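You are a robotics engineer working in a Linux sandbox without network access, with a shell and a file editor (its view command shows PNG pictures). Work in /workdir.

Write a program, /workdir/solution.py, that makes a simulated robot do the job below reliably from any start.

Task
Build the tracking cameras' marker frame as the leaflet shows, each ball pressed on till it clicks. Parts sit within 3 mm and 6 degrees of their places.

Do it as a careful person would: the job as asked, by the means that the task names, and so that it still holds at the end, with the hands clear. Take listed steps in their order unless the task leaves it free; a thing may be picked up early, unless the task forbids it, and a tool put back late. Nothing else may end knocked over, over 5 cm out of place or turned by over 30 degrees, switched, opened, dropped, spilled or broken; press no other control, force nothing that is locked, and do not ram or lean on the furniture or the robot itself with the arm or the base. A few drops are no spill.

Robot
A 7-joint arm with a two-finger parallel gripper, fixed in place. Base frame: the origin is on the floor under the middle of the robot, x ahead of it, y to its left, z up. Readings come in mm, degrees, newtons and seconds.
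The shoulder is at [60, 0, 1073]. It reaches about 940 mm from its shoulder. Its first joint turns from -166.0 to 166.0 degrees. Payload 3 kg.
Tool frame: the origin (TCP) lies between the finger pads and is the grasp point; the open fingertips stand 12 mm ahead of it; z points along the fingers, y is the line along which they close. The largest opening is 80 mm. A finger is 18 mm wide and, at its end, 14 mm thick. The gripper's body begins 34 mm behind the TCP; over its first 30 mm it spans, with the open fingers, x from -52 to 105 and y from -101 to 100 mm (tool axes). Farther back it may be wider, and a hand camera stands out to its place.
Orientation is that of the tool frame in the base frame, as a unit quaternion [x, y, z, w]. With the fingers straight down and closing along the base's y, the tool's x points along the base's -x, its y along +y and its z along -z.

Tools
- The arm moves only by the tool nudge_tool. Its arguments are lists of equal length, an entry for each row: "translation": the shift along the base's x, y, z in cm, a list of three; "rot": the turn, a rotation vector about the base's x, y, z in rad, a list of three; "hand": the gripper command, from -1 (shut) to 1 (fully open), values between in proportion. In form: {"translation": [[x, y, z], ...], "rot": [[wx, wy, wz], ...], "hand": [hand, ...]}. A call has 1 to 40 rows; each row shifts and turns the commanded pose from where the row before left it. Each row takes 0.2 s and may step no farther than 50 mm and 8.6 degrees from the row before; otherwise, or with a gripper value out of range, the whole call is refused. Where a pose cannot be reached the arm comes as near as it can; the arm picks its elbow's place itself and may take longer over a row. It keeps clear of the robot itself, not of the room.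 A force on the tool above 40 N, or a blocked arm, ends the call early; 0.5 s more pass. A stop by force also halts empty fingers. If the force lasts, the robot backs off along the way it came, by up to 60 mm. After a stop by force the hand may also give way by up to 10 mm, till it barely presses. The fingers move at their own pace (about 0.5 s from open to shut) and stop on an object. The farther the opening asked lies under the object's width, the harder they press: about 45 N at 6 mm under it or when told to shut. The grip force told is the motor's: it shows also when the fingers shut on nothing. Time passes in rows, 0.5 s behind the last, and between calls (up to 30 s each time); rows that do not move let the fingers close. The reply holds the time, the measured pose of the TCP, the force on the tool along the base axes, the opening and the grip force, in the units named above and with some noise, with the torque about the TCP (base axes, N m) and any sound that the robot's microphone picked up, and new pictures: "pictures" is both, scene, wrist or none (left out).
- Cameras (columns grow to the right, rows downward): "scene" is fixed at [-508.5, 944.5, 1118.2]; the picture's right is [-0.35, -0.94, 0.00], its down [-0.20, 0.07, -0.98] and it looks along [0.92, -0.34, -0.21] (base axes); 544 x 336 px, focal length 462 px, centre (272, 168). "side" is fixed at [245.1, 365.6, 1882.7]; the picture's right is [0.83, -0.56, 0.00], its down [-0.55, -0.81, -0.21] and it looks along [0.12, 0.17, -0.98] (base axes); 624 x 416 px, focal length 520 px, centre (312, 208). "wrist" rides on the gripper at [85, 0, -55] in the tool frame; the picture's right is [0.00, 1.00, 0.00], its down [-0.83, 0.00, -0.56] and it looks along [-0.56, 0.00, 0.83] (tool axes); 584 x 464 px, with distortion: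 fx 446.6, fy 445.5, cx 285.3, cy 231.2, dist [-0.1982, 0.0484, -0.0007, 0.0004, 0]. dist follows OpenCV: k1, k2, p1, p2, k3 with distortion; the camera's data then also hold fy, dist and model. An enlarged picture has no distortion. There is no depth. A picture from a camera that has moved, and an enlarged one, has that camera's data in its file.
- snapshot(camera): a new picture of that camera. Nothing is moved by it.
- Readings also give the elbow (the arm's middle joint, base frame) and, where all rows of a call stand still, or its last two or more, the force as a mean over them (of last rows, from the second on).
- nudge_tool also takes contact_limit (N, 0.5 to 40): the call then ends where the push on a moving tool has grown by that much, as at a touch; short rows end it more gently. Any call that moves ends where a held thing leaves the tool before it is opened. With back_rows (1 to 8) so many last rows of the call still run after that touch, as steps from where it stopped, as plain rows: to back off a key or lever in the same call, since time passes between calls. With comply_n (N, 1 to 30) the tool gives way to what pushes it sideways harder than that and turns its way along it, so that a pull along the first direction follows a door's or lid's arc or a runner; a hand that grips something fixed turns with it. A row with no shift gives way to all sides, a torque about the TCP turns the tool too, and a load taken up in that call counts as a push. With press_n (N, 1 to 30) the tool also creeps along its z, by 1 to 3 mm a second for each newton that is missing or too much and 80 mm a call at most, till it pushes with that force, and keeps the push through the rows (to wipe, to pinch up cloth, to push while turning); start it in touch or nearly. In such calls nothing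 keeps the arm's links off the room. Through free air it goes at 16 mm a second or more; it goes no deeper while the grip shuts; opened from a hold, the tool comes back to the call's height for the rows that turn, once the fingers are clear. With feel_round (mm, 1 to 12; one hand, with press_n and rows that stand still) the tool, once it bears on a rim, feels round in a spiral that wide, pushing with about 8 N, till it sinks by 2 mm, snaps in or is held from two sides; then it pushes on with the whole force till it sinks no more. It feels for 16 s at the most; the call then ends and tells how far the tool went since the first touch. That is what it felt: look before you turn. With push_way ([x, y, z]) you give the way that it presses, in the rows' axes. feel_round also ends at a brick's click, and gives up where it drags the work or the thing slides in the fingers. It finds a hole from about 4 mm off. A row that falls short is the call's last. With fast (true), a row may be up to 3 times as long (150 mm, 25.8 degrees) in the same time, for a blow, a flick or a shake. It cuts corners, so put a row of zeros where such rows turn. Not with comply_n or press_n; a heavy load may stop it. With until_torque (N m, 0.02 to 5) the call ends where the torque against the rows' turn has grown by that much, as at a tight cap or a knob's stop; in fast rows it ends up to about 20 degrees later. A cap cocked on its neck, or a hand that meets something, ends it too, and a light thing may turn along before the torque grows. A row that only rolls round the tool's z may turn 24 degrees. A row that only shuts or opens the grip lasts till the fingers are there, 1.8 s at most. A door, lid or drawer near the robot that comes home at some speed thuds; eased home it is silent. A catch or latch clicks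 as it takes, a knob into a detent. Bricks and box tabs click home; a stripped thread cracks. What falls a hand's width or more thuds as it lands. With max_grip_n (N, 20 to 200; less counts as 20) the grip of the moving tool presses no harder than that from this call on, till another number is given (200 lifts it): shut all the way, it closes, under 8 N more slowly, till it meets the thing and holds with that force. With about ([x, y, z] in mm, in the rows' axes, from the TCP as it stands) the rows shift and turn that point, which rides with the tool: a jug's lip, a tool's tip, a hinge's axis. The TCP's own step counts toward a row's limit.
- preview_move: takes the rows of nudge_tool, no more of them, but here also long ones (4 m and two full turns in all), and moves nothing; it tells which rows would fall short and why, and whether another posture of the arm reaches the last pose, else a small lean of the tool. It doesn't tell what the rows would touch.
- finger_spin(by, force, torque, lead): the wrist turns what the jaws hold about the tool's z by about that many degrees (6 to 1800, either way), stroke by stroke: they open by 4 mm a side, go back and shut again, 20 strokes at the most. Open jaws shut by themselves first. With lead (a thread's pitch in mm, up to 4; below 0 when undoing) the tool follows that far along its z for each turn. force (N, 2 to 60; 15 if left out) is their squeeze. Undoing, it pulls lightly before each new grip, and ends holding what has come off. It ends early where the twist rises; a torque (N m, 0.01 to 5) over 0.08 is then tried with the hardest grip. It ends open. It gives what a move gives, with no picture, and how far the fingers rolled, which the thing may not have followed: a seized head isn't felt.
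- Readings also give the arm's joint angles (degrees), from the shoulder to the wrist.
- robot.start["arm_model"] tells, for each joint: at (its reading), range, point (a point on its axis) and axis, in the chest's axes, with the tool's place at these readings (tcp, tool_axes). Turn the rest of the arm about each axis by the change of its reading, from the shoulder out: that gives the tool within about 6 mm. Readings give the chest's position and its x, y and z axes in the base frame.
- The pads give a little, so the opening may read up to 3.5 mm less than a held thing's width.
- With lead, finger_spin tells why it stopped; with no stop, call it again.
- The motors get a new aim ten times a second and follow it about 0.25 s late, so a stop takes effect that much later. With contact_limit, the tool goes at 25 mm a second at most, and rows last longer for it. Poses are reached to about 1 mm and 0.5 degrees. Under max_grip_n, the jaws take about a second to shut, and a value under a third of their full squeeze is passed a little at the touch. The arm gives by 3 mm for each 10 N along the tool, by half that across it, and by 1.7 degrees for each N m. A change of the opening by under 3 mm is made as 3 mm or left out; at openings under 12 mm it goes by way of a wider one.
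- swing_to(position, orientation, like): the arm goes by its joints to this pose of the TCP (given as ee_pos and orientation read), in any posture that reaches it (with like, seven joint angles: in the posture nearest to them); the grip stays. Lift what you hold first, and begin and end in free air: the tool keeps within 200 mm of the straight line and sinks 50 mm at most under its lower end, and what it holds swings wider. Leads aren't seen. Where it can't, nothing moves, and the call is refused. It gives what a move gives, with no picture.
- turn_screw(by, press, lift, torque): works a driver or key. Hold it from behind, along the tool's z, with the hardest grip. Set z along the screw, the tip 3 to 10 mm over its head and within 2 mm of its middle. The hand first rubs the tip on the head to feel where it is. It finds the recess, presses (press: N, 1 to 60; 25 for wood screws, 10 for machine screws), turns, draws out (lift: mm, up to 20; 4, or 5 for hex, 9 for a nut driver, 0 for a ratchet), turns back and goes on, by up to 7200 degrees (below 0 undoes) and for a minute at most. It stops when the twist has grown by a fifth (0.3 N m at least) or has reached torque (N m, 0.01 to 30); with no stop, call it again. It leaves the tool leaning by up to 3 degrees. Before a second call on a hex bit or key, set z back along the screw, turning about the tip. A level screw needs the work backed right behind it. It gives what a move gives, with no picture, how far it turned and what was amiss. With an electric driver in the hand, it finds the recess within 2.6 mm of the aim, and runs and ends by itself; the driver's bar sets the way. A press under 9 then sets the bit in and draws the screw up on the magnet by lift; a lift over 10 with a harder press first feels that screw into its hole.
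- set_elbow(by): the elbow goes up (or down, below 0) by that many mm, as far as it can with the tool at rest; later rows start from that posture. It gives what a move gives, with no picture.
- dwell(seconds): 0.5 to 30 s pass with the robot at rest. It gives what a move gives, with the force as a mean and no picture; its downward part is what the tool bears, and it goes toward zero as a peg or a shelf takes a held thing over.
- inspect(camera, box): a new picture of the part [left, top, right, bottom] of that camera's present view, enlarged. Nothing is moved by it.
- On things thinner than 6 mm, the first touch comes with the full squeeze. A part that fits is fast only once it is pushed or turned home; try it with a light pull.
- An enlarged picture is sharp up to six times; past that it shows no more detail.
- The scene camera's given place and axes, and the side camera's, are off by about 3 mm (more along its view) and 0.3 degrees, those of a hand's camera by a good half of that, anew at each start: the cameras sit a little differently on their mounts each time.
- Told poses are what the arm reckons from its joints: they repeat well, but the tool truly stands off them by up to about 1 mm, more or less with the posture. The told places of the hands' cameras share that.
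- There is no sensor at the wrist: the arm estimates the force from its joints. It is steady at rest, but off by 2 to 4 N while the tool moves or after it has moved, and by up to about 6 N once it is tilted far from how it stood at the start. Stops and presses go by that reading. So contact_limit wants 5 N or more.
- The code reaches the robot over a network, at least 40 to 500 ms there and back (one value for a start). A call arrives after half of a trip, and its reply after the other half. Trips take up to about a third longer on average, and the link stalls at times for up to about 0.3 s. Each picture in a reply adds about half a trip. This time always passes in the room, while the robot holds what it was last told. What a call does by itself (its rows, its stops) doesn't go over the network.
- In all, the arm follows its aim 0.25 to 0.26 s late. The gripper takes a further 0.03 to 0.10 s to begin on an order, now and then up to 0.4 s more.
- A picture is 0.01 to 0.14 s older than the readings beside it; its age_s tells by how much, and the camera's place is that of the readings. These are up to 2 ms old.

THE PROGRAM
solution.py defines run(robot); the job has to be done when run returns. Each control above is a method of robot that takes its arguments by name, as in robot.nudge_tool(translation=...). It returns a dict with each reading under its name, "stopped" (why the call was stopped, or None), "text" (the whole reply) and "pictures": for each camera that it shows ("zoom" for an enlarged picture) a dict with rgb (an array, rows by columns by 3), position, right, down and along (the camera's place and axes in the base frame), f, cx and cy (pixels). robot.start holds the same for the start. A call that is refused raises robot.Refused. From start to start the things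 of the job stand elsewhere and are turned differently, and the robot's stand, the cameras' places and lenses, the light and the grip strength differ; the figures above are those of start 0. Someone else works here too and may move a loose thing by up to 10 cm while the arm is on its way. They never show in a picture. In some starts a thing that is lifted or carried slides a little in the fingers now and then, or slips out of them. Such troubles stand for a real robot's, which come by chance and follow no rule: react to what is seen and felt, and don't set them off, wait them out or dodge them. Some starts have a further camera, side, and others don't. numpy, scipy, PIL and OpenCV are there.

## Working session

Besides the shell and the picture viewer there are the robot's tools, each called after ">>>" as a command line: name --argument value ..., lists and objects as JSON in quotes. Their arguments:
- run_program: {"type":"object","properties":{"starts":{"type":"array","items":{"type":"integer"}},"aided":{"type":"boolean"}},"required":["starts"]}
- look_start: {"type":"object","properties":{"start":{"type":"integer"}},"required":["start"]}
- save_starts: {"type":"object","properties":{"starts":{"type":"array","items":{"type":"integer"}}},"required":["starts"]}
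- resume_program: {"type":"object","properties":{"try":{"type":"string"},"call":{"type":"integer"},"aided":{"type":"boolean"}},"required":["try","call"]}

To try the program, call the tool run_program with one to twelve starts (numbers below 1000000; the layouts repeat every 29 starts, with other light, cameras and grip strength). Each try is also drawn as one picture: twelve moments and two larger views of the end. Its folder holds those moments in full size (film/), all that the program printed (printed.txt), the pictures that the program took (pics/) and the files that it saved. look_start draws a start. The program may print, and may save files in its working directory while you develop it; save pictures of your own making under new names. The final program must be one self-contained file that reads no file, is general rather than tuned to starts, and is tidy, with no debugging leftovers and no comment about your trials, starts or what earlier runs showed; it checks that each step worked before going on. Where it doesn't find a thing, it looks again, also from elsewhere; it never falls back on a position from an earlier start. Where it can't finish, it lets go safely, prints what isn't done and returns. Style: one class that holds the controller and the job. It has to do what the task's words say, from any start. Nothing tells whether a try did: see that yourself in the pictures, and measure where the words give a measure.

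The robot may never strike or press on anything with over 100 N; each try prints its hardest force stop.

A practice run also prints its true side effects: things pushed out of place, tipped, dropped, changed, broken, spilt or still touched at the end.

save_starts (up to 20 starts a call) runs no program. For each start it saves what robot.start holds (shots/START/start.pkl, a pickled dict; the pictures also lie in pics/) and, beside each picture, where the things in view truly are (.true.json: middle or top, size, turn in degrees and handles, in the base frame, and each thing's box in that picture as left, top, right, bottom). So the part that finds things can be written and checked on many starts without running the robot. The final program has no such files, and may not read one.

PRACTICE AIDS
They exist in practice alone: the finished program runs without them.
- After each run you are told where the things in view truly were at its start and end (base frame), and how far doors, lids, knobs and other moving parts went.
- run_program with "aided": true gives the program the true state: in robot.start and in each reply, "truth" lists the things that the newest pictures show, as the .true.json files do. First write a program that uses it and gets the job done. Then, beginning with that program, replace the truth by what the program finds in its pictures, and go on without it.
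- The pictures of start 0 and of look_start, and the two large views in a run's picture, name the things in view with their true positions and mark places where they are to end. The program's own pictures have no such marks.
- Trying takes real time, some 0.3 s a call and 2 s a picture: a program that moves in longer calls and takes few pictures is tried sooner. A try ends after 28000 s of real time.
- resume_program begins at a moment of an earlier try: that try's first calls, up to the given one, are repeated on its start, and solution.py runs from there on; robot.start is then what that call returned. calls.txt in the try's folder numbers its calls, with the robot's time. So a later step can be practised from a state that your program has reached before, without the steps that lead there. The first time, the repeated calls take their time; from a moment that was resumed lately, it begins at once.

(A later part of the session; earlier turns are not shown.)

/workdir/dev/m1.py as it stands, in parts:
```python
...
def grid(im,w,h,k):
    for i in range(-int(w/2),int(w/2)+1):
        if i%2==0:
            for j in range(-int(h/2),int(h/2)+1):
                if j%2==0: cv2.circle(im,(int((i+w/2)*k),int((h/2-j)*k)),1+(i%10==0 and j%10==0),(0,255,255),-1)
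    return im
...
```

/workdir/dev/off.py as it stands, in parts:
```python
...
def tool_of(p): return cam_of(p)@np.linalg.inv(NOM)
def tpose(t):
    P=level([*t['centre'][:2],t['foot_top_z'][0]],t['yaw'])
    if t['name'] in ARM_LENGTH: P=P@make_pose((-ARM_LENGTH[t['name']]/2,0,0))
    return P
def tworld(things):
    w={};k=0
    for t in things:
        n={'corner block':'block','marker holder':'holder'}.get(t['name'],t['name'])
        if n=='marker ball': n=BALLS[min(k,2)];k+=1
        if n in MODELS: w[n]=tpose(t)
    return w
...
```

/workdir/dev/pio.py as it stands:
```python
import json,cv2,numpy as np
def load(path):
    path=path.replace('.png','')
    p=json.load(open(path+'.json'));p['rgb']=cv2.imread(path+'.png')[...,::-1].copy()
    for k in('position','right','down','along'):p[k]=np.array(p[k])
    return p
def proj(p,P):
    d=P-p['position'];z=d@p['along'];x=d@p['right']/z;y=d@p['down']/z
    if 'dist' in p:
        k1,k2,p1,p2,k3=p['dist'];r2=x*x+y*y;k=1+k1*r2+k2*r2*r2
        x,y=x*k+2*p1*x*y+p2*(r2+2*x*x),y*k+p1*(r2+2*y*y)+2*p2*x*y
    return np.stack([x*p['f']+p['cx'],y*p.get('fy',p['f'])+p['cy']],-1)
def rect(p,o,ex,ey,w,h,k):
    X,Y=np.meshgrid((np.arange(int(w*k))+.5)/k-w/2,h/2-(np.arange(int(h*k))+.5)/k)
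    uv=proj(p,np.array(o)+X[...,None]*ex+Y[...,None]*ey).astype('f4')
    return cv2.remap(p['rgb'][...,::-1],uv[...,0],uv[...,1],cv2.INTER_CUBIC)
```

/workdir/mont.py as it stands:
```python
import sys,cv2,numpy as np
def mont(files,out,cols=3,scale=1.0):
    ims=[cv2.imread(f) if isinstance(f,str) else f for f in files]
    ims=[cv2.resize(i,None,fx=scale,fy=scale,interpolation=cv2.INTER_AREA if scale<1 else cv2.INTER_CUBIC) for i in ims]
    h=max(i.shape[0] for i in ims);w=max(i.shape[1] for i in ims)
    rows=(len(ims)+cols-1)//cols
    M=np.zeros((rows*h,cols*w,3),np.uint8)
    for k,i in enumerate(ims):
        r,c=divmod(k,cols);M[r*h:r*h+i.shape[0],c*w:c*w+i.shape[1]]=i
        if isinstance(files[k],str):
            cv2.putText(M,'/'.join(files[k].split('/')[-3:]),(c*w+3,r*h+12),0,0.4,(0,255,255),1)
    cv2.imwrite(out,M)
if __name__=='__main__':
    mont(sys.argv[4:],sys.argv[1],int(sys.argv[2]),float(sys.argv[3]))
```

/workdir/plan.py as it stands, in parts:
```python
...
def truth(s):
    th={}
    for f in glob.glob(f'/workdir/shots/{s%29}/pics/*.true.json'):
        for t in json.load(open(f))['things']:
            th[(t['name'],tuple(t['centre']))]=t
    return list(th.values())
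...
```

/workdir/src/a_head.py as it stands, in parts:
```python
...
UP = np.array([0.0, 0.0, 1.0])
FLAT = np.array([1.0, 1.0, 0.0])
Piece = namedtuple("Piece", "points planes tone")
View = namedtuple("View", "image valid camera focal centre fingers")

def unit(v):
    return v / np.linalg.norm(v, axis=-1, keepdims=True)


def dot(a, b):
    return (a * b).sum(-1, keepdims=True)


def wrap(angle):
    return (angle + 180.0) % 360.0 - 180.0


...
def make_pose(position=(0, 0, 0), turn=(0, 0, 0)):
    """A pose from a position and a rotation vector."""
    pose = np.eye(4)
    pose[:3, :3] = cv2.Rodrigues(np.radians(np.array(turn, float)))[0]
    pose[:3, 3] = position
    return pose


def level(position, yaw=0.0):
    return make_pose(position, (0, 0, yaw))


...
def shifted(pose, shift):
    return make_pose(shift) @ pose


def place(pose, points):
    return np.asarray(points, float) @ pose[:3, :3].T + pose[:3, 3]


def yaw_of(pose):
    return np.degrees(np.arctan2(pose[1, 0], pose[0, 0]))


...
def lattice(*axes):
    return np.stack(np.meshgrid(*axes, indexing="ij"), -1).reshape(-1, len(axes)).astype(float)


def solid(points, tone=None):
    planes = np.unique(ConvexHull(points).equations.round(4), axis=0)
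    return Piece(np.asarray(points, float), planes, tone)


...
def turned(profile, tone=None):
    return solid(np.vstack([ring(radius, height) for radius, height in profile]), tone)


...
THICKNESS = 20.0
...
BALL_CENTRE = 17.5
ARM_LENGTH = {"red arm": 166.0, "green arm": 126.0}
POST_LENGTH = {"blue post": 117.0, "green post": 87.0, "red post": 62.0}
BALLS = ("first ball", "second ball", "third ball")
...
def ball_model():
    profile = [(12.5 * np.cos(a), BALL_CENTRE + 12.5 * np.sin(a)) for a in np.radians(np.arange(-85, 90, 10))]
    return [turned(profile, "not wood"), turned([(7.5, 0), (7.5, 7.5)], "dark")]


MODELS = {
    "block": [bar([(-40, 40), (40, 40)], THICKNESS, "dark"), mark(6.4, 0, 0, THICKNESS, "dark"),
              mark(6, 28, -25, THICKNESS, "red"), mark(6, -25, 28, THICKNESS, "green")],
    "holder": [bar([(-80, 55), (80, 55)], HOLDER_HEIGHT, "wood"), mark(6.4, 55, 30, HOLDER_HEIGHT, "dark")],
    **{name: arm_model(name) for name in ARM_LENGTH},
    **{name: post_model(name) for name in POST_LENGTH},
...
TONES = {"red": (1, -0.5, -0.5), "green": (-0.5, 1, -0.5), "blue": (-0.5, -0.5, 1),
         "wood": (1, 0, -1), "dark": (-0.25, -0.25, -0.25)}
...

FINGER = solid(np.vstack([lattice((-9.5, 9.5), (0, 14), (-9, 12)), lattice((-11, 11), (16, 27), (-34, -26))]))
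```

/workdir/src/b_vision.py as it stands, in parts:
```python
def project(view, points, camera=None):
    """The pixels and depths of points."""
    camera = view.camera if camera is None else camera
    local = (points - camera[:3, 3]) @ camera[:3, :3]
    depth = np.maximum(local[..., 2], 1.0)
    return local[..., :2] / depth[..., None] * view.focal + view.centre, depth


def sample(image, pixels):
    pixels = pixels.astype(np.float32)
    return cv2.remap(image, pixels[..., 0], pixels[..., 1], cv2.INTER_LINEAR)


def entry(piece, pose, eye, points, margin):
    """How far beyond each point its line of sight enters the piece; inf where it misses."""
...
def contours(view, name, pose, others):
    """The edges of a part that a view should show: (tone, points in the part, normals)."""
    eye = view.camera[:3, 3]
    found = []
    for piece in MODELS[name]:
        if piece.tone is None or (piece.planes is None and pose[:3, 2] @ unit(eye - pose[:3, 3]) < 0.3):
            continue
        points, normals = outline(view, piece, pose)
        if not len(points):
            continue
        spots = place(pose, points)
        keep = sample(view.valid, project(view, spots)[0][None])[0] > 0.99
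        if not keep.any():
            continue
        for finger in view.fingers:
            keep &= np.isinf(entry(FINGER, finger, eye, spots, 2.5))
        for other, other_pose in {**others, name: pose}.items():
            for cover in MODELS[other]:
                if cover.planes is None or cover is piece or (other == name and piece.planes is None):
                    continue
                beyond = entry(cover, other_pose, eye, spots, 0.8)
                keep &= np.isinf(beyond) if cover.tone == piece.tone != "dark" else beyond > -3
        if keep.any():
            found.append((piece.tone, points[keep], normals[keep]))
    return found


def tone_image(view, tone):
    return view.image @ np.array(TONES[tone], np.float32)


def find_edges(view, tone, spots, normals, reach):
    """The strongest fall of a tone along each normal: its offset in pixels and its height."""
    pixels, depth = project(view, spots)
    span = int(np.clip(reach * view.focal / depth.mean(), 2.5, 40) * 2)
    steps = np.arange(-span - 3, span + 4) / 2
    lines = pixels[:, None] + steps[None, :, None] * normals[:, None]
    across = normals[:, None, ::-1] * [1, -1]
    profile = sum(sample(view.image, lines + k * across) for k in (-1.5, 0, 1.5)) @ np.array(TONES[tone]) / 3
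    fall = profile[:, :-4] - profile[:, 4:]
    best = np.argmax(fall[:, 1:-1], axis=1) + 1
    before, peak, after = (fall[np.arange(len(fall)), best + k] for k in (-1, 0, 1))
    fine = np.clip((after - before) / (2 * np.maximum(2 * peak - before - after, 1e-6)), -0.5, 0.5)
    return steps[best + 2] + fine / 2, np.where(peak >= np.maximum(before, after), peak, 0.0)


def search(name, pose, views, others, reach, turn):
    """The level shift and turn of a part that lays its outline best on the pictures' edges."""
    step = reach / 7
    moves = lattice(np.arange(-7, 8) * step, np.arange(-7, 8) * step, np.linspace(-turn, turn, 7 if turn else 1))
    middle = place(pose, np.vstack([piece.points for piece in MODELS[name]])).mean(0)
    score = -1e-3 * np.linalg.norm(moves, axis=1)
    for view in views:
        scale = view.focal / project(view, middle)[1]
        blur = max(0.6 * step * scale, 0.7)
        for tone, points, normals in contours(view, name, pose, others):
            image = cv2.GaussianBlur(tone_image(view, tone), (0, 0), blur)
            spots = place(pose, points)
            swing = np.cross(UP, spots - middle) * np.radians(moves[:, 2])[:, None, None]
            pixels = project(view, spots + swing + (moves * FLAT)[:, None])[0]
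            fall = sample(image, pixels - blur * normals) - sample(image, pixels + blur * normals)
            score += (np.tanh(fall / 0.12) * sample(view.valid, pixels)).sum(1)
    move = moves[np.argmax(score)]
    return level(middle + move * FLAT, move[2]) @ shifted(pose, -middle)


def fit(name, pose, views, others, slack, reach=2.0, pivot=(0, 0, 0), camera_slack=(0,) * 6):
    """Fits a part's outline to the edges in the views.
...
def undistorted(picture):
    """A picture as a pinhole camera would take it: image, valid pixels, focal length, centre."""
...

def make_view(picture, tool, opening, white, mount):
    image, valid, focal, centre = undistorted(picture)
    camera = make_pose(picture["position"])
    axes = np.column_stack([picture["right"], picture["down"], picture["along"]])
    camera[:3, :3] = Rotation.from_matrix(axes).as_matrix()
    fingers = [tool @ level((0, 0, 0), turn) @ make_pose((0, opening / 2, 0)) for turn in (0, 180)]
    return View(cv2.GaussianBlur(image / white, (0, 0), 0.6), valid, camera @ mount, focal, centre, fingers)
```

View /workdir/tmp/a.png

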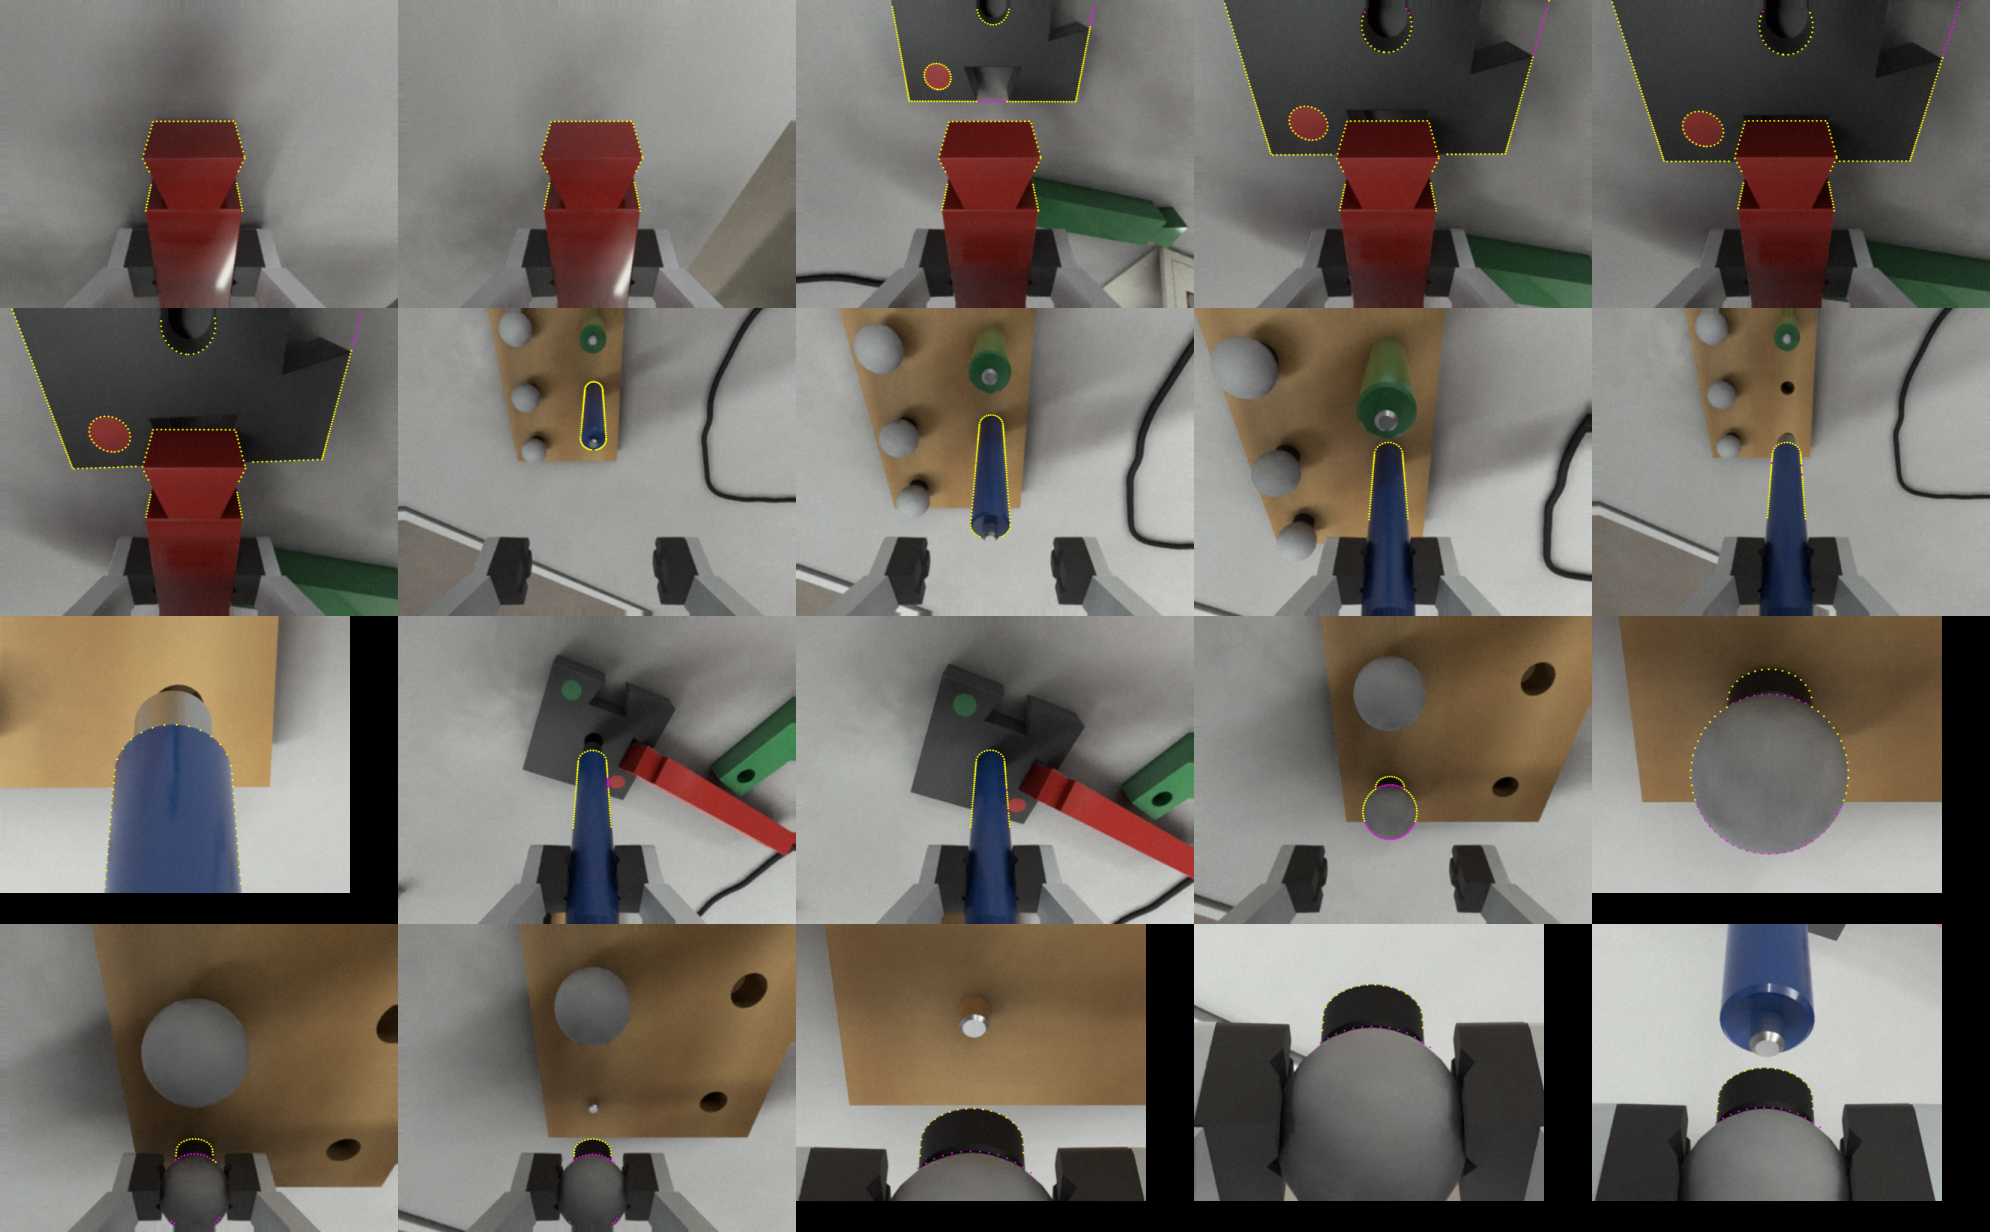

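```bash
cd /workdir; python3 - <<'EOF'
import re
a=open('src/a_head.py').read()
a=a.replace('"image valid camera focal centre fingers"','"image valid camera focal centre"')
a=a.replace('turned(profile, "not wood")','turned(profile, "grey")')
open('src/a_head.py','w').write(a)
b=open('src/b_vision.py').read()
b=b.replace('''        for finger in view.fingers:
            keep &= np.isinf(entry(FINGER, finger, eye, spots, 2.5))
''','')
b=b.replace('''def tone_image(view, tone):
    return view.image @ np.array(TONES[tone], np.float32)
''','''def contrast(tone, step):
    """How well a colour step from outside to inside suits a tone; any step suits grey."""
    return np.linalg.norm(step, axis=-1) / 2 if tone == "grey" else step @ np.array(TONES[tone])
''')
b=b.replace('''    profile = sum(sample(view.image, lines + k * across) for k in (-1.5, 0, 1.5)) @ np.array(TONES[tone]) / 3
    fall = profile[:, :-4] - profile[:, 4:]
''','''    profile = sum(sample(view.image, lines + k * across) for k in (-1.5, 0, 1.5)) / 3
    fall = contrast(tone, profile[:, :-4] - profile[:, 4:])
''')
b=b.replace('''        for tone, points, normals in contours(view, name, pose, others):
            image = cv2.GaussianBlur(tone_image(view, tone), (0, 0), blur)
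''','''        image = cv2.GaussianBlur(view.image, (0, 0), blur)
        for tone, points, normals in contours(view, name, pose, others):
''')
b=b.replace('''            fall = sample(image, pixels - blur * normals) - sample(image, pixels + blur * normals)
''','''            fall = contrast(tone, sample(image, pixels - blur * normals) - sample(image, pixels + blur * normals))
''')
b=b[:b.index('def make_view')]+'''def without(view, points, margin):
    """The view with the hull of some points, and a margin round it, left out."""
    pixels, depth = project(view, points)
    hull = cv2.convexHull(np.clip(pixels, -8000, 8000).astype(np.int32))
    valid = cv2.fillConvexPoly(view.valid.copy(), hull, 0)
    width = int(np.clip(2 * margin * view.focal / np.median(depth), 1, 200))
    return view._replace(valid=cv2.polylines(valid, [hull], True, 0, width))


def make_view(picture, tool, opening, white, mount):
    """A wrist picture, balanced so that the table is white, with the fingers left out."""
    image, valid, focal, centre = undistorted(picture)
    camera = make_pose(picture["position"])
    axes = np.column_stack([picture["right"], picture["down"], picture["along"]])
    camera[:3, :3] = Rotation.from_matrix(axes).as_matrix()
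    view = View(cv2.GaussianBlur(image / white, (0, 0), 0.6), valid, camera @ mount, focal, centre)
    for side in (1, -1):
        view = without(view, place(tool, (FINGER + [0, opening / 2, 0]) * [1, side, 1]), 2.5)
    return view

'''
open('src/b_vision.py','w').write(b)
a=open('src/a_head.py').read()
a=a.replace('FINGER = solid(np.vstack([lattice((-9.5, 9.5), (0, 14), (-9, 12)), lattice((-11, 11), (16, 27), (-34, -26))]))','FINGER = np.vstack([lattice((-9.5, 9.5), (0, 14), (-9, 12)), lattice((-11, 11), (16, 27), (-34, -26))])')
open('src/a_head.py','w').write(a)
EOF
cat > src/c_survey.py <<'EOF'

CELL = 3.0
CLASSES = ("red", "green", "blue", "wood", "dark")
LEAFLET_WIDTH, LEAFLET_DEPTH, LEAFLET_HEIGHT = 420.0, 195.0, 268.0

Chart = namedtuple("Chart", "origin cells")


def classify(view):
    """How red, green, blue, wooden and dark each pixel is, from 0 to 1."""
    red, green, blue = cv2.split(view.image)
    top = np.maximum(view.image.max(2), 0.15)
    return np.clip(np.dstack([
        (red - green - 1.2 * np.maximum(green - blue, 0)) / top * 5 - 0.3,
        (green - np.maximum(red, blue)) / top * 7 - 0.3,
        (blue - np.maximum(red, green)) / top * 6 - 0.5,
        np.minimum(red - green, green - blue) / top * 8 - 0.6,
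        (0.8 - top) * 4 - 3 * (top - view.image.min(2)) / top]), 0, 1)


def from_above(view, image, origin, shape, height, cell=CELL):
    """An image laid out on a level grid, and where the view holds it."""
    x, y = np.meshgrid(*(origin[k] + cell * np.arange(shape[1 - k], dtype=np.float32) for k in (0, 1)))
    pixels = project(view, np.dstack([x, y, np.full_like(x, height)]))[0]
    return sample(image, pixels), sample(view.valid, pixels) > 0.99


def covered_area(views, height, cell=CELL):
    """Origin and shape of a grid that holds what the views look at."""
    spots = []
    for view in views:
        eye, along = view.camera[:3, 3], view.camera[:3, 2]
        distance = (height - eye[2]) / along[2]
        spots += [(eye + along * distance)[:2] + side * 0.62 * distance for side in (-1, 1)]
    origin = np.min(spots, 0)
    return origin, tuple(((np.max(spots, 0) - origin) / cell).astype(int)[::-1])


def find_table_height(views):
    """The height at which the coloured parts fall together in neighbouring views."""
    colours = [classify(view)[..., :4].sum(2) for view in views]
    details = [cv2.GaussianBlur(c, (0, 0), 2.5) - cv2.GaussianBlur(c, (0, 0), 8) for c in colours]
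    heights = np.arange(560.0, 980.0, 6.0)
    agreement = np.zeros(len(heights))
    for k in range(len(views) - 1):
        area = covered_area(views[k:k + 1], heights.mean(), 6.0)
        for n, height in enumerate(heights):
            (a, seen_a), (b, seen_b) = (from_above(views[i], details[i], *area, height, 6.0) for i in (k, k + 1))
            agreement[n] += (a * b)[seen_a & seen_b].sum()
    best = int(np.clip(np.argmax(agreement), 1, len(heights) - 2))
    curve = np.polyfit(heights[best - 1:best + 2], agreement[best - 1:best + 2], 2)
    return -curve[1] / (2 * curve[0]) - THICKNESS


def triangulate(views):
    """Points of print and texture that neighbouring views share."""
    sift, matcher = cv2.SIFT_create(contrastThreshold=0.025), cv2.BFMatcher()
    features = [sift.detectAndCompute(np.clip(view.image.mean(2) * 190, 0, 255).astype(np.uint8),
                                      view.valid.astype(np.uint8)) for view in views]
    found = [np.zeros((0, 3))]
    for k in range(len(views) - 1):
        (keys_a, codes_a), (keys_b, codes_b) = features[k:k + 2]
        if min(len(keys_a), len(keys_b)) < 2:
            continue
        pairs = np.array([[keys_a[m.queryIdx].pt, keys_b[m.trainIdx].pt] for m, second in
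                          matcher.knnMatch(codes_a, codes_b, k=2) if m.distance < 0.85 * second.distance])
        if not len(pairs):
            continue
        eyes = [view.camera[:3, 3] for view in views[k:k + 2]]
        rays = [unit(np.column_stack([(pairs[:, i] - view.centre) / view.focal, np.ones(len(pairs))]))
                @ view.camera[:3, :3].T for i, view in enumerate(views[k:k + 2])]
        normal = np.cross(*rays)
        lengths = dot(np.cross(eyes[1] - eyes[0], rays[1]), normal) / dot(normal, normal)
        meet = (np.abs(unit(normal) @ (eyes[1] - eyes[0])) < 3.0) & (lengths[:, 0] > 150)
        found.append((eyes[0] + rays[0] * lengths)[meet])
    return np.vstack(found)


def find_leaflet(views, table):
    """The leaflet's corners, from the leaning plane that most raised points lie in, or None."""
    points = triangulate(views)
    points = points[(points[:, 2] > table + 5) & (points[:, 2] < table + LEAFLET_HEIGHT + 20)]
    if len(points) < 15:
        return None
    a, b, c = points[np.random.default_rng(0).integers(len(points), size=(3, 1500))]
    normals = unit(np.cross(b - a, c - a) + 1e-6)
    near = np.abs(normals @ points.T - dot(normals, a)) < 6
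    near[(np.abs(normals[:, 2]) > 0.8) | (np.abs(normals[:, 2]) < 0.2)] = False
    points = points[near[np.argmax(near.sum(1))]]
    if len(points) < 15:
        return None
    points = points[np.linalg.norm(points - np.median(points, 0), axis=1) < LEAFLET_WIDTH]
    middle = points.mean(0)
    normal = np.linalg.svd(points - middle, full_matrices=False)[2][2]
    normal *= np.sign(normal[2])
    along = unit(np.cross(UP, normal))
    rise = np.cross(normal, along)
    rise /= rise[2]
    spread = np.sort((points - middle) @ along)
    low, high = min(spread[1] - 15, spread[-2] + 15 - LEAFLET_WIDTH), max(spread[-2] + 15, spread[1] - 15 + LEAFLET_WIDTH)
    foot = middle + rise * (table - middle[2]) + np.outer([low, high], along)
    return np.array([foot, foot + rise * LEAFLET_HEIGHT, foot - unit(normal * FLAT) * LEAFLET_DEPTH])


def stamp(mask, origin, points, value=1):
    """Fills the ground plan of some points into a grid."""
    hull = cv2.convexHull(((points[:, :2] - origin) / CELL * 8).astype(np.int32))
    return cv2.fillConvexPoly(mask, hull, value, shift=3)


def grown(mask, distance):
    return cv2.distanceTransform((mask == 0).astype(np.uint8), cv2.DIST_L2, 5) * CELL <= distance


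def guesses(name, rest, views, classes, count=3):
    """Likely poses of a part that lies as in the pose rest, from its colours seen from above."""
    pieces = [piece for piece in MODELS[name] if piece.tone in CLASSES]
    body = place(rest, pieces[0].points)
    standing = np.ptp(body[:, 2]) > 30
    height = body[:, 2].mean() if standing else body[:, 2].max()
    origin, shape = covered_area(views, height)
    layers = [from_above(view, image, origin, shape, height) for view, image in zip(views, classes)]
    mosaic = sum(image * seen[..., None] for image, seen in layers) / (sum(seen for _, seen in layers)[..., None] + 0.1)
    mosaic = mosaic.astype(np.float32)
    spots = np.vstack([place(rest, piece.points) for piece in pieces])
    middle = (spots.min(0) + spots.max(0)) / 2 * FLAT
    half = int(np.linalg.norm((spots - middle)[:, :2], axis=1).max() / CELL) + 7
    best, best_yaw = np.full(shape, -9.0), np.zeros(shape)
    for yaw in np.arange(0, 1 if standing else 360, 7.5):
        pose = level((0, 0, 0), yaw) @ shifted(rest, -middle)
        score = np.zeros(shape)
        tones = {piece.tone for piece in pieces}
        for tone in tones:
            inside = np.zeros((2 * half + 1,) * 2, np.uint8)
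            for piece in pieces:
                if piece.tone == tone:
                    stamp(inside, -half * CELL, place(pose, piece.points))
            around = grown(inside, 16) & ~grown(inside, 5)
            kernel = inside / inside.sum() - around / around.sum()
            score += cv2.filter2D(mosaic[..., CLASSES.index(tone)], -1, kernel) / len(tones)
        best_yaw[score > best] = yaw
        best = np.maximum(best, score)
    poses = []
    for _ in range(count):
        row, column = np.unravel_index(np.argmax(best), shape)
        if best[row, column] < 0.15:
            break
        spot = [*(origin + CELL * np.array([column, row])), 0]
        poses += [level(spot, best_yaw[row, column] + flip) @ shifted(rest, -middle)
                  for flip in ((0,) if standing else (0, 180))]
        cv2.circle(best, (int(column), int(row)), int(30 / CELL), -9.0, -1)
    return poses


def find_ground(views, table, parts):
    """The bare table round the parts, with what they stand on: a chart of the distance to its border."""
    origin, shape = covered_area(views, table)
    roughness = np.full(shape, np.inf)
    for view in views:
        smooth = np.log(cv2.GaussianBlur(view.image, (0, 0), 1.2) + 0.1)
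        slope = np.hypot(*(cv2.Sobel(smooth, -1, k, 1 - k) / 8 for k in (0, 1))).max(2)
        slope, seen = from_above(view, cv2.dilate(slope, np.ones((5, 5))), origin, shape, table)
        roughness = np.minimum(roughness, np.where(seen, slope, np.inf))
    taken = np.zeros(shape, np.uint8)
    for name, pose in parts.items():
        stamp(taken, origin, np.vstack([place(pose, piece.points) for piece in MODELS[name]]))
    labels = cv2.connectedComponents((~grown(roughness > 0.022, 8)).astype(np.uint8))[1]
    votes = np.bincount(labels[grown(taken, 70)], minlength=2)
    ground = grown(labels == np.argmax(votes[1:]) + 1, 9)
    hidden = ~grown(~grown(ground | grown(taken, 4), 35), 35) & grown(taken, 45)
    return Chart(origin, cv2.distanceTransform((ground | hidden).astype(np.uint8), cv2.DIST_L2, 5) * CELL)


def lookup(chart, points):
    index = np.rint((points[..., :2] - chart.origin) / CELL).astype(int)
    inside = ((index >= 0) & (index < chart.cells.shape[::-1])).all(-1)
    return np.where(inside, chart.cells[index[..., 1] * inside, index[..., 0] * inside], 0.0)

EOF
cat > dev/t3.py <<'EOF'
from off import *
def white_of(pics):
    px=np.vstack([p['rgb'][:330:4,::4].reshape(-1,3) for p in pics]).astype('f4');b=px.sum(1)
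    return np.median(px[b>np.percentile(b,70)],0)
ims=[]
for f in sorted(glob.glob('/workdir/runs/01[23]_start*/survey.pkl')):
    s=int(f.split('start')[1].split('/')[0])
    if len(sys.argv)>1 and str(s) not in sys.argv[1:]: continue
    log=pickle.load(open(f,'rb'));pics=[r['pictures']['wrist'] for r in log]
    things={t['name']+str(t['centre']):t for r in log for t in r['truth']}.values();W=tworld(list(things)+truth(s))
    t0=time.time();white=white_of(pics);views=[make_view(p,tool_of(p),80,white,np.eye(4)) for p in pics]
    table=find_table_height(views);t1=time.time();L=find_leaflet(views,table);t2=time.time()
    lt=[t for t in things if t['name']=='leaflet']
    print('start',s,len(views),'white',white,'table',round(table,1),'t',round(t1-t0,1),round(t2-t1,1))
    if L is not None:
        e=L[0,1]-L[0,0];print('   leaflet',(L[0].mean(0)+L[2].mean(0))/2,'yaw',round(np.degrees(np.arctan2(e[1],e[0]))),'w',round(np.linalg.norm(e)),'lean',np.linalg.norm((L[1,0]-L[0,0])[:2]).round(),'true',[(t['centre'],t['yaw']) for t in lt])
        views=[without(v,L.reshape(-1,3),3) for v in views]
    else: print('   NO LEAFLET')
    cl=[classify(v) for v in views];parts={}
    for name in('holder','block','red arm','green arm','blue post','green post','red post'):
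        t0=time.time();rest=make_pose((0,0,table+(6 if name in('blue post','green post') else 0)));res=[]
        for g in guesses(name,rest,views,cl):
            vs=sorted(views,key=lambda v:-sum(len(c[1]) for c in contours(v,name,g,parts)))[:2]
            flat='post' not in name
            P=search(name,g,vs,parts,7,4*flat);P,sup,_=fit(name,P,vs,parts,(5,5,3,0,0,3*flat),3);res.append((sup,P))
        if not res: print('   MISSING',name);continue
        sup,P=max(res,key=lambda r:r[0]);parts[name]=P
        print('  ',name,(P[:3,3]-W[name][:3,3]) if name in W else None,round(wrap(yaw_of(P)-yaw_of(W[name])),1) if flat and name in W else '',np.array([r[0] for r in res]),round(time.time()-t0,1))
    G=find_ground(views,table,parts);o,sh=G.origin,G.cells.shape
    lay=[from_above(v,v.image,o,sh,table) for v in views];M=sum(i*m[...,None] for i,m in lay)/(sum(m for _,m in lay)[...,None]+1e-3)
    im=np.clip(M[...,::-1]*170,0,255).astype('u1').copy();cv2.drawContours(im,cv2.findContours((G.cells>0).astype('u1'),cv2.RETR_LIST,cv2.CHAIN_APPROX_NONE)[0],-1,(255,0,255),1)
    c=((parts['block'][:2,3]-o)/CELL).astype(int);im=cv2.getRectSubPix(im,(380,380),tuple(map(float,c)))[::-1].copy();cv2.putText(im,str(s),(5,20),0,0.7,(0,255,255),2);ims.append(im)
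mont(ims,'/workdir/tmp/a.png',5,1)
EOF
cd dev; time python3 t3.py
```

```text
start 16 6 white [210. 169. 145.] table 774.2 t 1.0 0.4
   leaflet [ 66.65 794.58 774.19] yaw 6 w 497 lean 160.0 true []
   holder [ 25.98 -26.41   4.36] 89.5 [0.35 0.34 0.11 0.09 0.09 0.07] 2.1
   block [-0.18 -4.25  3.19] -0.4 [0.98 0.81 0.15 0.1  0.17 0.15] 3.1
   red arm [ 1.53 -3.84  2.64] 0.3 [0.92 0.74 0.67 0.61 0.63 0.58] 1.8
   green arm [ 0.96 -2.92  2.18] -0.6 [0.72 0.5  0.38 0.33 0.43 0.37] 1.6
   blue post [-1.06 -2.08  1.16]  [0.7] 0.2
   green post [-0.03 -2.34  2.14]  [0.68 0.14 0.2 ] 0.2
   red post [-0.88 -2.98  1.55]  [1. 0. 0.] 0.2
start 0 4 white [136. 128. 123.] table 770.1 t 1.0 0.3
   leaflet [400.32 960.29 770.09] yaw -39 w 471 lean 156.0 true []
   holder None  [0.27 0.25 0.11 0.09 0.08 0.06] 2.2
   block [-0.89  2.87  2.47] 0.3 [0.69 0.58 0.15 0.11 0.15 0.09] 1.9
   red arm [-0.87  3.51  0.44] -0.4 [0.76 0.59 0.35 0.35 0.46 0.47] 1.2
   green arm [ 3.19  4.14 -5.4 ] 0.0 [0.62 0.47 0.43 0.51 0.32 0.28] 1.2
   blue post [ 0.29  2.52 -2.04]  [0.74] 0.1
   green post [ 1.17  3.09 -2.65]  [0.7  0.13 0.  ] 0.2
   red post [ 0.44  2.65 -2.41]  [0.94 0.   0.16] 0.2
start 1 8 white [175. 161. 157.] table 771.8 t 2.5 0.9
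   leaflet [505.42 698.8  771.83] yaw -60 w 437 lean 153.0 true []
   holder [-31.11   7.3   -1.77] -179.8 [0.34 0.31 0.1  0.09 0.39 0.41] 3.7
   block [ 1.51  0.83 -2.21] 0.3 [0.94 0.77 0.13 0.08 0.22 0.2 ] 4.8
   red arm [ 0.17  0.88 -1.39] -0.3 [0.61 0.44 0.44 0.39 0.34 0.32] 2.4
   green arm [ 91.4  -88.    -0.34] 179.9 [0.52 0.41 0.33 0.49 0.1  0.25] 1.7
   blue post [ 4.03  0.95 -1.28]  [0.91] 0.3
   green post [ 3.91  1.61 -0.98]  [0.72 0.29 0.2 ] 0.4
   red post [ 2.54 -0.33 -0.54]  [0.93 0.4  0.  ] 0.4
start 10 8 white [185. 173. 164.] table 775.5 t 1.8 0.6
   leaflet [835.3  406.35 775.49] yaw -88 w 431 lean 155.0 true []
   holder [ 3.68 37.82 -2.33] -179.7 [0.35 0.34 0.38 0.41 0.08 0.07] 3.2
   block [-2.62 -0.28  1.72] -0.3 [0.96 0.78 0.16 0.09 0.16 0.11] 4.5
   red arm [-1.89 -2.18  2.67] -0.2 [0.82 0.6  0.54 0.46 0.55 0.53] 2.1
   green arm [-2.56 -2.05 -0.6 ] -0.4 [0.88 0.48 0.63 0.45 0.35 0.41] 1.9
   blue post [-3.58  1.1   2.63]  [0.73] 0.3
   green post [-2.64  0.22  1.58]  [0.66 0.03 0.18] 0.4
   red post [-2.95  0.29  1.37]  [1. 0. 0.] 0.4
start 13 6 white [186. 168. 154.] table 773.6 t 1.7 0.6
   leaflet [420.43 815.77 773.63] yaw -41 w 420 lean 154.0 true []
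   holder None  [0.36 0.35 0.35 0.35 0.1  0.07] 3.5
   block [-2.42 -2.42  1.75] 0.4 [0.96 0.78 0.22 0.13 0.17 0.1 ] 5.0
   red arm [-0.9  -3.13 -0.32] -0.4 [0.83 0.62 0.5  0.45 0.5  0.48] 2.4
   green arm [-1.82 -2.8   1.53] -0.2 [0.75 0.53 0.46 0.44 0.38 0.33] 2.3
   blue post [-3.25 -1.4   0.42]  [0.76] 0.3
   green post [-3.89 -1.59  1.15]  [0.93 0.   0.  ] 0.5
   red post [-2.03  0.41  1.63]  [0.98 0.15 0.22] 0.5
start 14 4 white [157. 156. 157.] table 768.9 t 1.4 0.4
   leaflet [ 373.59 1019.05  768.85] yaw -46 w 428 lean 154.0 true []
   holder None  [0.32 0.3  0.17 0.16 0.09 0.08] 3.0
   block [-1.04  3.14 -3.07] -0.6 [0.67 0.66 0.15 0.12 0.16 0.1 ] 2.7
   red arm [-1.74  9.97 -8.65] -0.5 [0.88 0.7  0.63 0.55 0.66 0.63] 1.7
   green arm [ 1.33  5.5  -6.06] 0.1 [0.65 0.56 0.54 0.5  0.47 0.4 ] 1.2
   blue post [ 1.84  2.45 -5.35]  [0.75] 0.1
   green post [ 1.17  2.29 -4.36]  [0.76 0.05 0.06] 0.2
   red post [ 1.33  2.87 -4.07]  [0.95 0.25 0.12] 0.2
start 19 7 white [155. 144. 145.] table 767.9 t 1.8 0.4
   leaflet [467.54 860.08 767.91] yaw -54 w 470 lean 153.0 true []
   holder None  [0.28 0.26 0.38 0.39 0.07 0.06] 2.5
   block [ 3.14 -0.38 -3.51] -0.5 [0.97 0.8  0.21 0.14 0.19 0.08] 2.7
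   red arm [ 2.03 -0.66 -1.92] -0.6 [0.92 0.71 0.57 0.57 0.52 0.46] 1.3
   green arm [ 3.04  0.49 -4.41] -0.4 [0.96 0.69 0.4  0.42 0.59 0.53] 1.5
   blue post [ 3.43 -1.09 -5.09]  [0.94] 0.2
   green post [ 2.44 -0.57 -4.64]  [0.81 0.14 0.04] 0.3
   red post [ 3.02 -0.99 -4.36]  [0.96 0.28 0.08] 0.2
start 21 5 white [166. 151. 140.] table 779.8 t 1.0 0.4
   leaflet [352.97 854.45 779.82] yaw -56 w 425 lean 154.0 true []
   holder None  [0.37 0.35 0.11 0.12 0.1  0.06] 2.7
   block [-0.37 -0.96  5.46] -0.4 [0.69 0.56 0.16 0.12 0.14 0.05] 3.3
   red arm [-0.37 -0.52  4.79] 0.1 [0.78 0.59 0.52 0.5  0.42 0.43] 1.5
   green arm [-0.26 -0.39  6.96] 0.1 [0.97 0.71 0.53 0.47 0.57 0.52] 1.5
   blue post [-1.12  0.03  6.88]  [0.83] 0.1
   green post [-0.93 -0.25  6.31]  [0.92 0.41 0.  ] 0.2
   red post [-0.71 -0.65  5.64]  [0.82 0.   0.25] 0.2
start 23 6 white [175. 160. 155.] table 772.6 t 1.5 0.4
   leaflet [502.78 856.98 772.64] yaw -36 w 442 lean 161.0 true []
   holder None  [0.36 0.34 0.14 0.16 0.1  0.12] 3.9
   block [ 0.26 -0.74  0.49] 0.4 [0.97 0.8  0.17 0.14 0.17 0.08] 3.7
   red arm [2.62 0.53 0.82] 0.5 [0.92 0.72 0.59 0.55 0.61 0.54] 1.3
   green arm [ 0.18 -1.02  0.98] 0.3 [0.89 0.66 0.56 0.48 0.49 0.44] 1.5
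   blue post [ 0.96 -1.32  0.26]  [0.82] 0.1
   green post [ 1.43  0.74 -1.64]  [0.8  0.   0.03] 0.2
   red post [ 0.06 -0.77  0.56]  [1.   0.25 0.  ] 0.2
start 27 6 white [146. 138. 139.] table 775.5 t 1.6 0.5
   leaflet [459.   940.86 775.5 ] yaw -49 w 424 lean 151.0 true []
   holder [-17.33 -29.43   2.83] 89.5 [0.3  0.28 0.15 0.13 0.07 0.05] 2.8
   block [-1.19  1.04  1.36] -0.1 [0.97 0.8  0.16 0.09 0.18 0.11] 3.0
   red arm [-1.85 -0.66  2.64] 0.3 [0.98 0.76 0.6  0.5  0.68 0.64] 1.3
   green arm [-2.04 -0.59  3.68] -0.3 [0.79 0.55 0.41 0.35 0.5  0.41] 1.5
   blue post [-0.48  1.49  1.27]  [0.95] 0.2
   green post [-1.08  1.04  1.12]  [0.89 0.   0.04] 0.2
   red post [-0.85  1.47  1.87]  [1.   0.   0.36] 0.2
start 28 7 white [132. 123. 117.] table 778.8 t 1.6 0.5
   leaflet [376.77 779.57 778.83] yaw -54 w 592 lean 156.0 true []
   holder [-10.02 -36.67   0.46] 89.6 [0.29 0.28 0.11 0.11 0.08 0.06] 2.4
   block [ 3.39  0.73 -1.2 ] 0.3 [0.66 0.57 0.11 0.08 0.15 0.12] 3.6
   red arm [ 2.87 -3.17  0.72] 0.3 [0.57 0.46 0.32 0.34 0.33 0.39] 1.6
   green arm [ 0.21 -0.36  5.03] -0.2 [0.51 0.46 0.3  0.29 0.33 0.32] 1.4
   blue post [ 0.09 -1.24  4.03]  [0.74] 0.2
   green post [-0.53 -1.61  4.59]  [0.71 0.19 0.  ] 0.2
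   red post [-418.94  185.26    4.74]  [0.4  0.5  0.18] 0.2
start 4 7 white [146. 142. 150.] table 771.3 t 1.2 0.4
   leaflet [497.34 930.13 771.28] yaw -46 w 672 lean 157.0 true []
   holder [ -7.57 -34.96   4.85] 90.3 [0.36 0.34 0.19 0.33 0.08 0.05] 2.2
   block [-1.    0.54  0.3 ] -0.5 [0.98 0.8  0.17 0.15 0.14 0.13] 2.9
   red arm [0.62 0.32 0.06] -0.2 [0.9  0.71 0.65 0.57 0.57 0.54] 1.3
   green arm [-1.46  1.59 -0.29] 0.0 [0.85 0.64 0.62 0.54 0.49 0.43] 1.1
   blue post [-0.31  0.48 -0.77]  [0.91] 0.2
   green post [ 0.34  0.07 -0.18]  [0.74 0.03 0.03] 0.2
   red post [ 0.36 -0.18  0.64]  [0.98 0.12 0.15] 0.2
start 6 6 white [172. 165. 153.] table 775.5 t 1.0 0.3
   leaflet [1052.31  519.64  775.5 ] yaw -90 w 660 lean 169.0 true []
   holder None  [0.37 0.35 0.11 0.2  0.08 0.11] 2.1
   block [-6.75 -3.25  3.46] -0.5 [0.96 0.79 0.2  0.1  0.19 0.11] 2.2
   red arm [-6.7  -3.32  2.22] 0.4 [0.95 0.77 0.63 0.59 0.66 0.62] 1.2
   green arm [-7.38 -2.35  1.18] 0.2 [0.91 0.67 0.46 0.42 0.54 0.5 ] 1.2
   blue post [-6.34 -0.03  2.02]  [0.58] 0.2
   green post [-5.79 -0.68  2.45]  [0.78 0.05 0.03] 0.2
   red post [-6.94 -2.46  2.34]  [1.   0.   0.19] 0.2
real	2m46.117s
user	2m51.341s
sys	0m2.675s
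```

View /workdir/tmp/a.png

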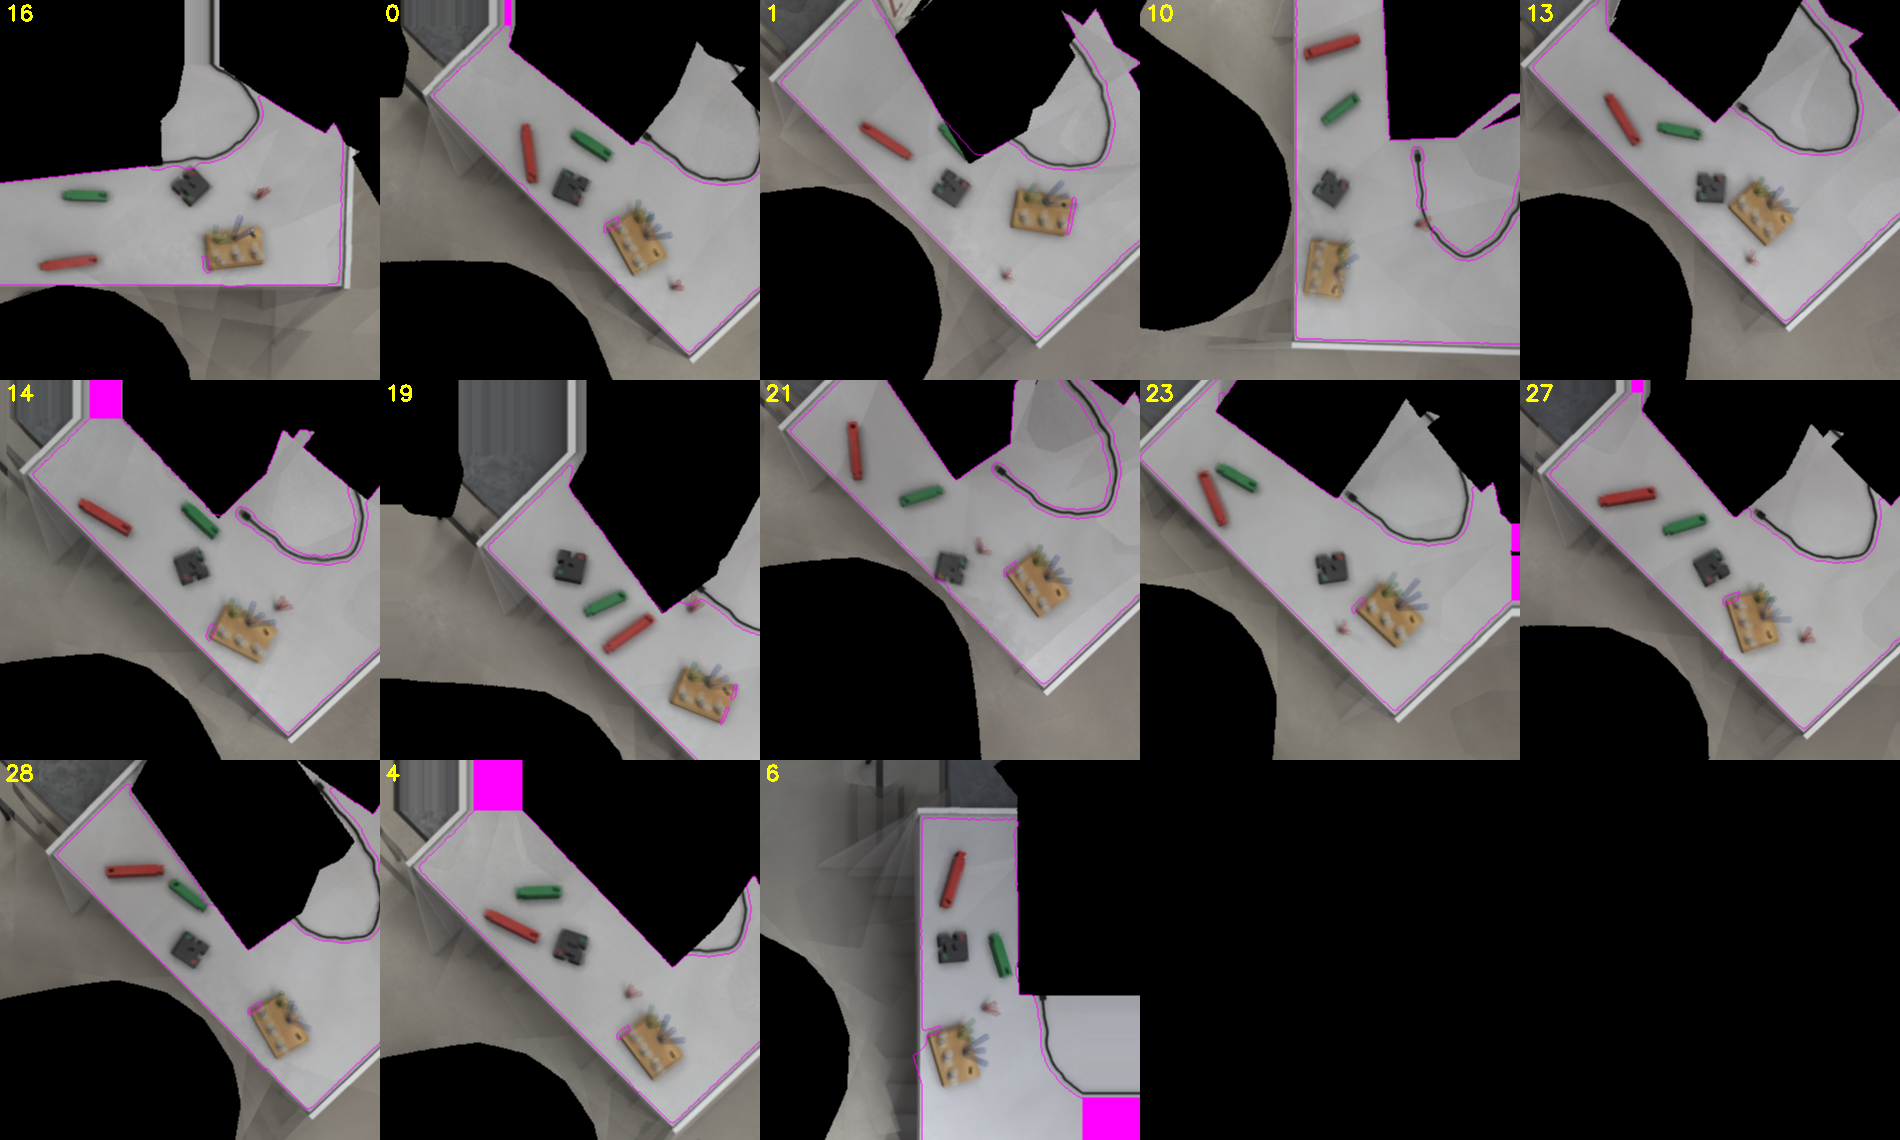

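```bash
cd /workdir/dev; cat > t4.py <<'EOF'
from off import *
ims=[]
for s in (13,21,10):
    log=pickle.load(open(f'/workdir/runs/013_start{s}/survey.pkl','rb'));pics=[r['pictures']['wrist'] for r in log]
    views=[make_view(p,tool_of(p),80,np.array([175,160,150],'f4'),np.eye(4)) for p in pics]
    L=find_leaflet(views,774);c=L[0].mean(0);e=unit(L[0,1]-L[0,0]);u=unit(L[1,0]-L[0,0])
    X,Y=np.meshgrid(np.arange(-260,260.),np.arange(340,-30.,-1));P=c+X[...,None]*e+Y[...,None]*u
    lay=[(sample(v.image,project(v,P)[0]),sample(v.valid,project(v,P)[0])>.99) for v in views]
    M=sum(i*m[...,None] for i,m in lay)/(sum(m for _,m in lay)[...,None]+1e-3);im=np.clip(M[...,::-1]*200,0,255).astype('u1').copy()
    pts=triangulate(views);pts=pts[np.abs((pts-c)@np.cross(e,u))<6]
    for p in pts: cv2.circle(im,(int((p-c)@e+260),int(340-(p-c)@u)),2,(255,0,255),-1)
    cv2.rectangle(im,(50,340-306),(470,340),(0,255,255),1)
    ims.append(im)
for s in (1,10,28):
    log=pickle.load(open(f'/workdir/runs/013_start{s}/survey.pkl','rb'));pics=[r['pictures']['wrist'] for r in log]
    t=[t for t in truth(s) if t['name']=='marker holder'][0];print(t);H=tpose(t)
    views=[make_view(p,tool_of(p),80,np.array([175,160,150],'f4'),np.eye(4)) for p in pics]
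    v=min(views,key=lambda v:np.linalg.norm(v.camera[:2,3]-H[:2,3]))
    X,Y=np.meshgrid(np.arange(-130,130,.5),np.arange(92.5,-92.5,-.5));P=place(H,np.dstack([X,Y,0*X+22]))
    im=np.clip(sample(v.image,project(v,P)[0])[...,::-1]*170,0,255).astype('u1').copy();cv2.rectangle(im,(100,75),(420,295),(0,255,255),1);ims.append(im)
mont(ims,'/workdir/tmp/a.png',3,1)
EOF
python3 t4.py
```

```text
{'name': 'marker holder', 'centre': [738.0, 304.0, 788.0], 'size': [160.0, 110.0, 28.0], 'yaw': -10.0, 'tilt': 0, 'foot_top_z': [774.0, 802.0], 'box': [330, 159, 374, 186]}
{'name': 'marker holder', 'centre': [552.0, -202.0, 788.0], 'size': [160.0, 110.0, 28.0], 'yaw': -99.0, 'tilt': 0, 'foot_top_z': [774.0, 802.0], 'box': [324, 145, 389, 177]}
{'name': 'marker holder', 'centre': [563.0, 253.0, 788.0], 'size': [160.0, 110.0, 28.0], 'yaw': -60.0, 'tilt': 0, 'foot_top_z': [774.0, 802.0], 'box': [325, 161, 394, 189]}
```

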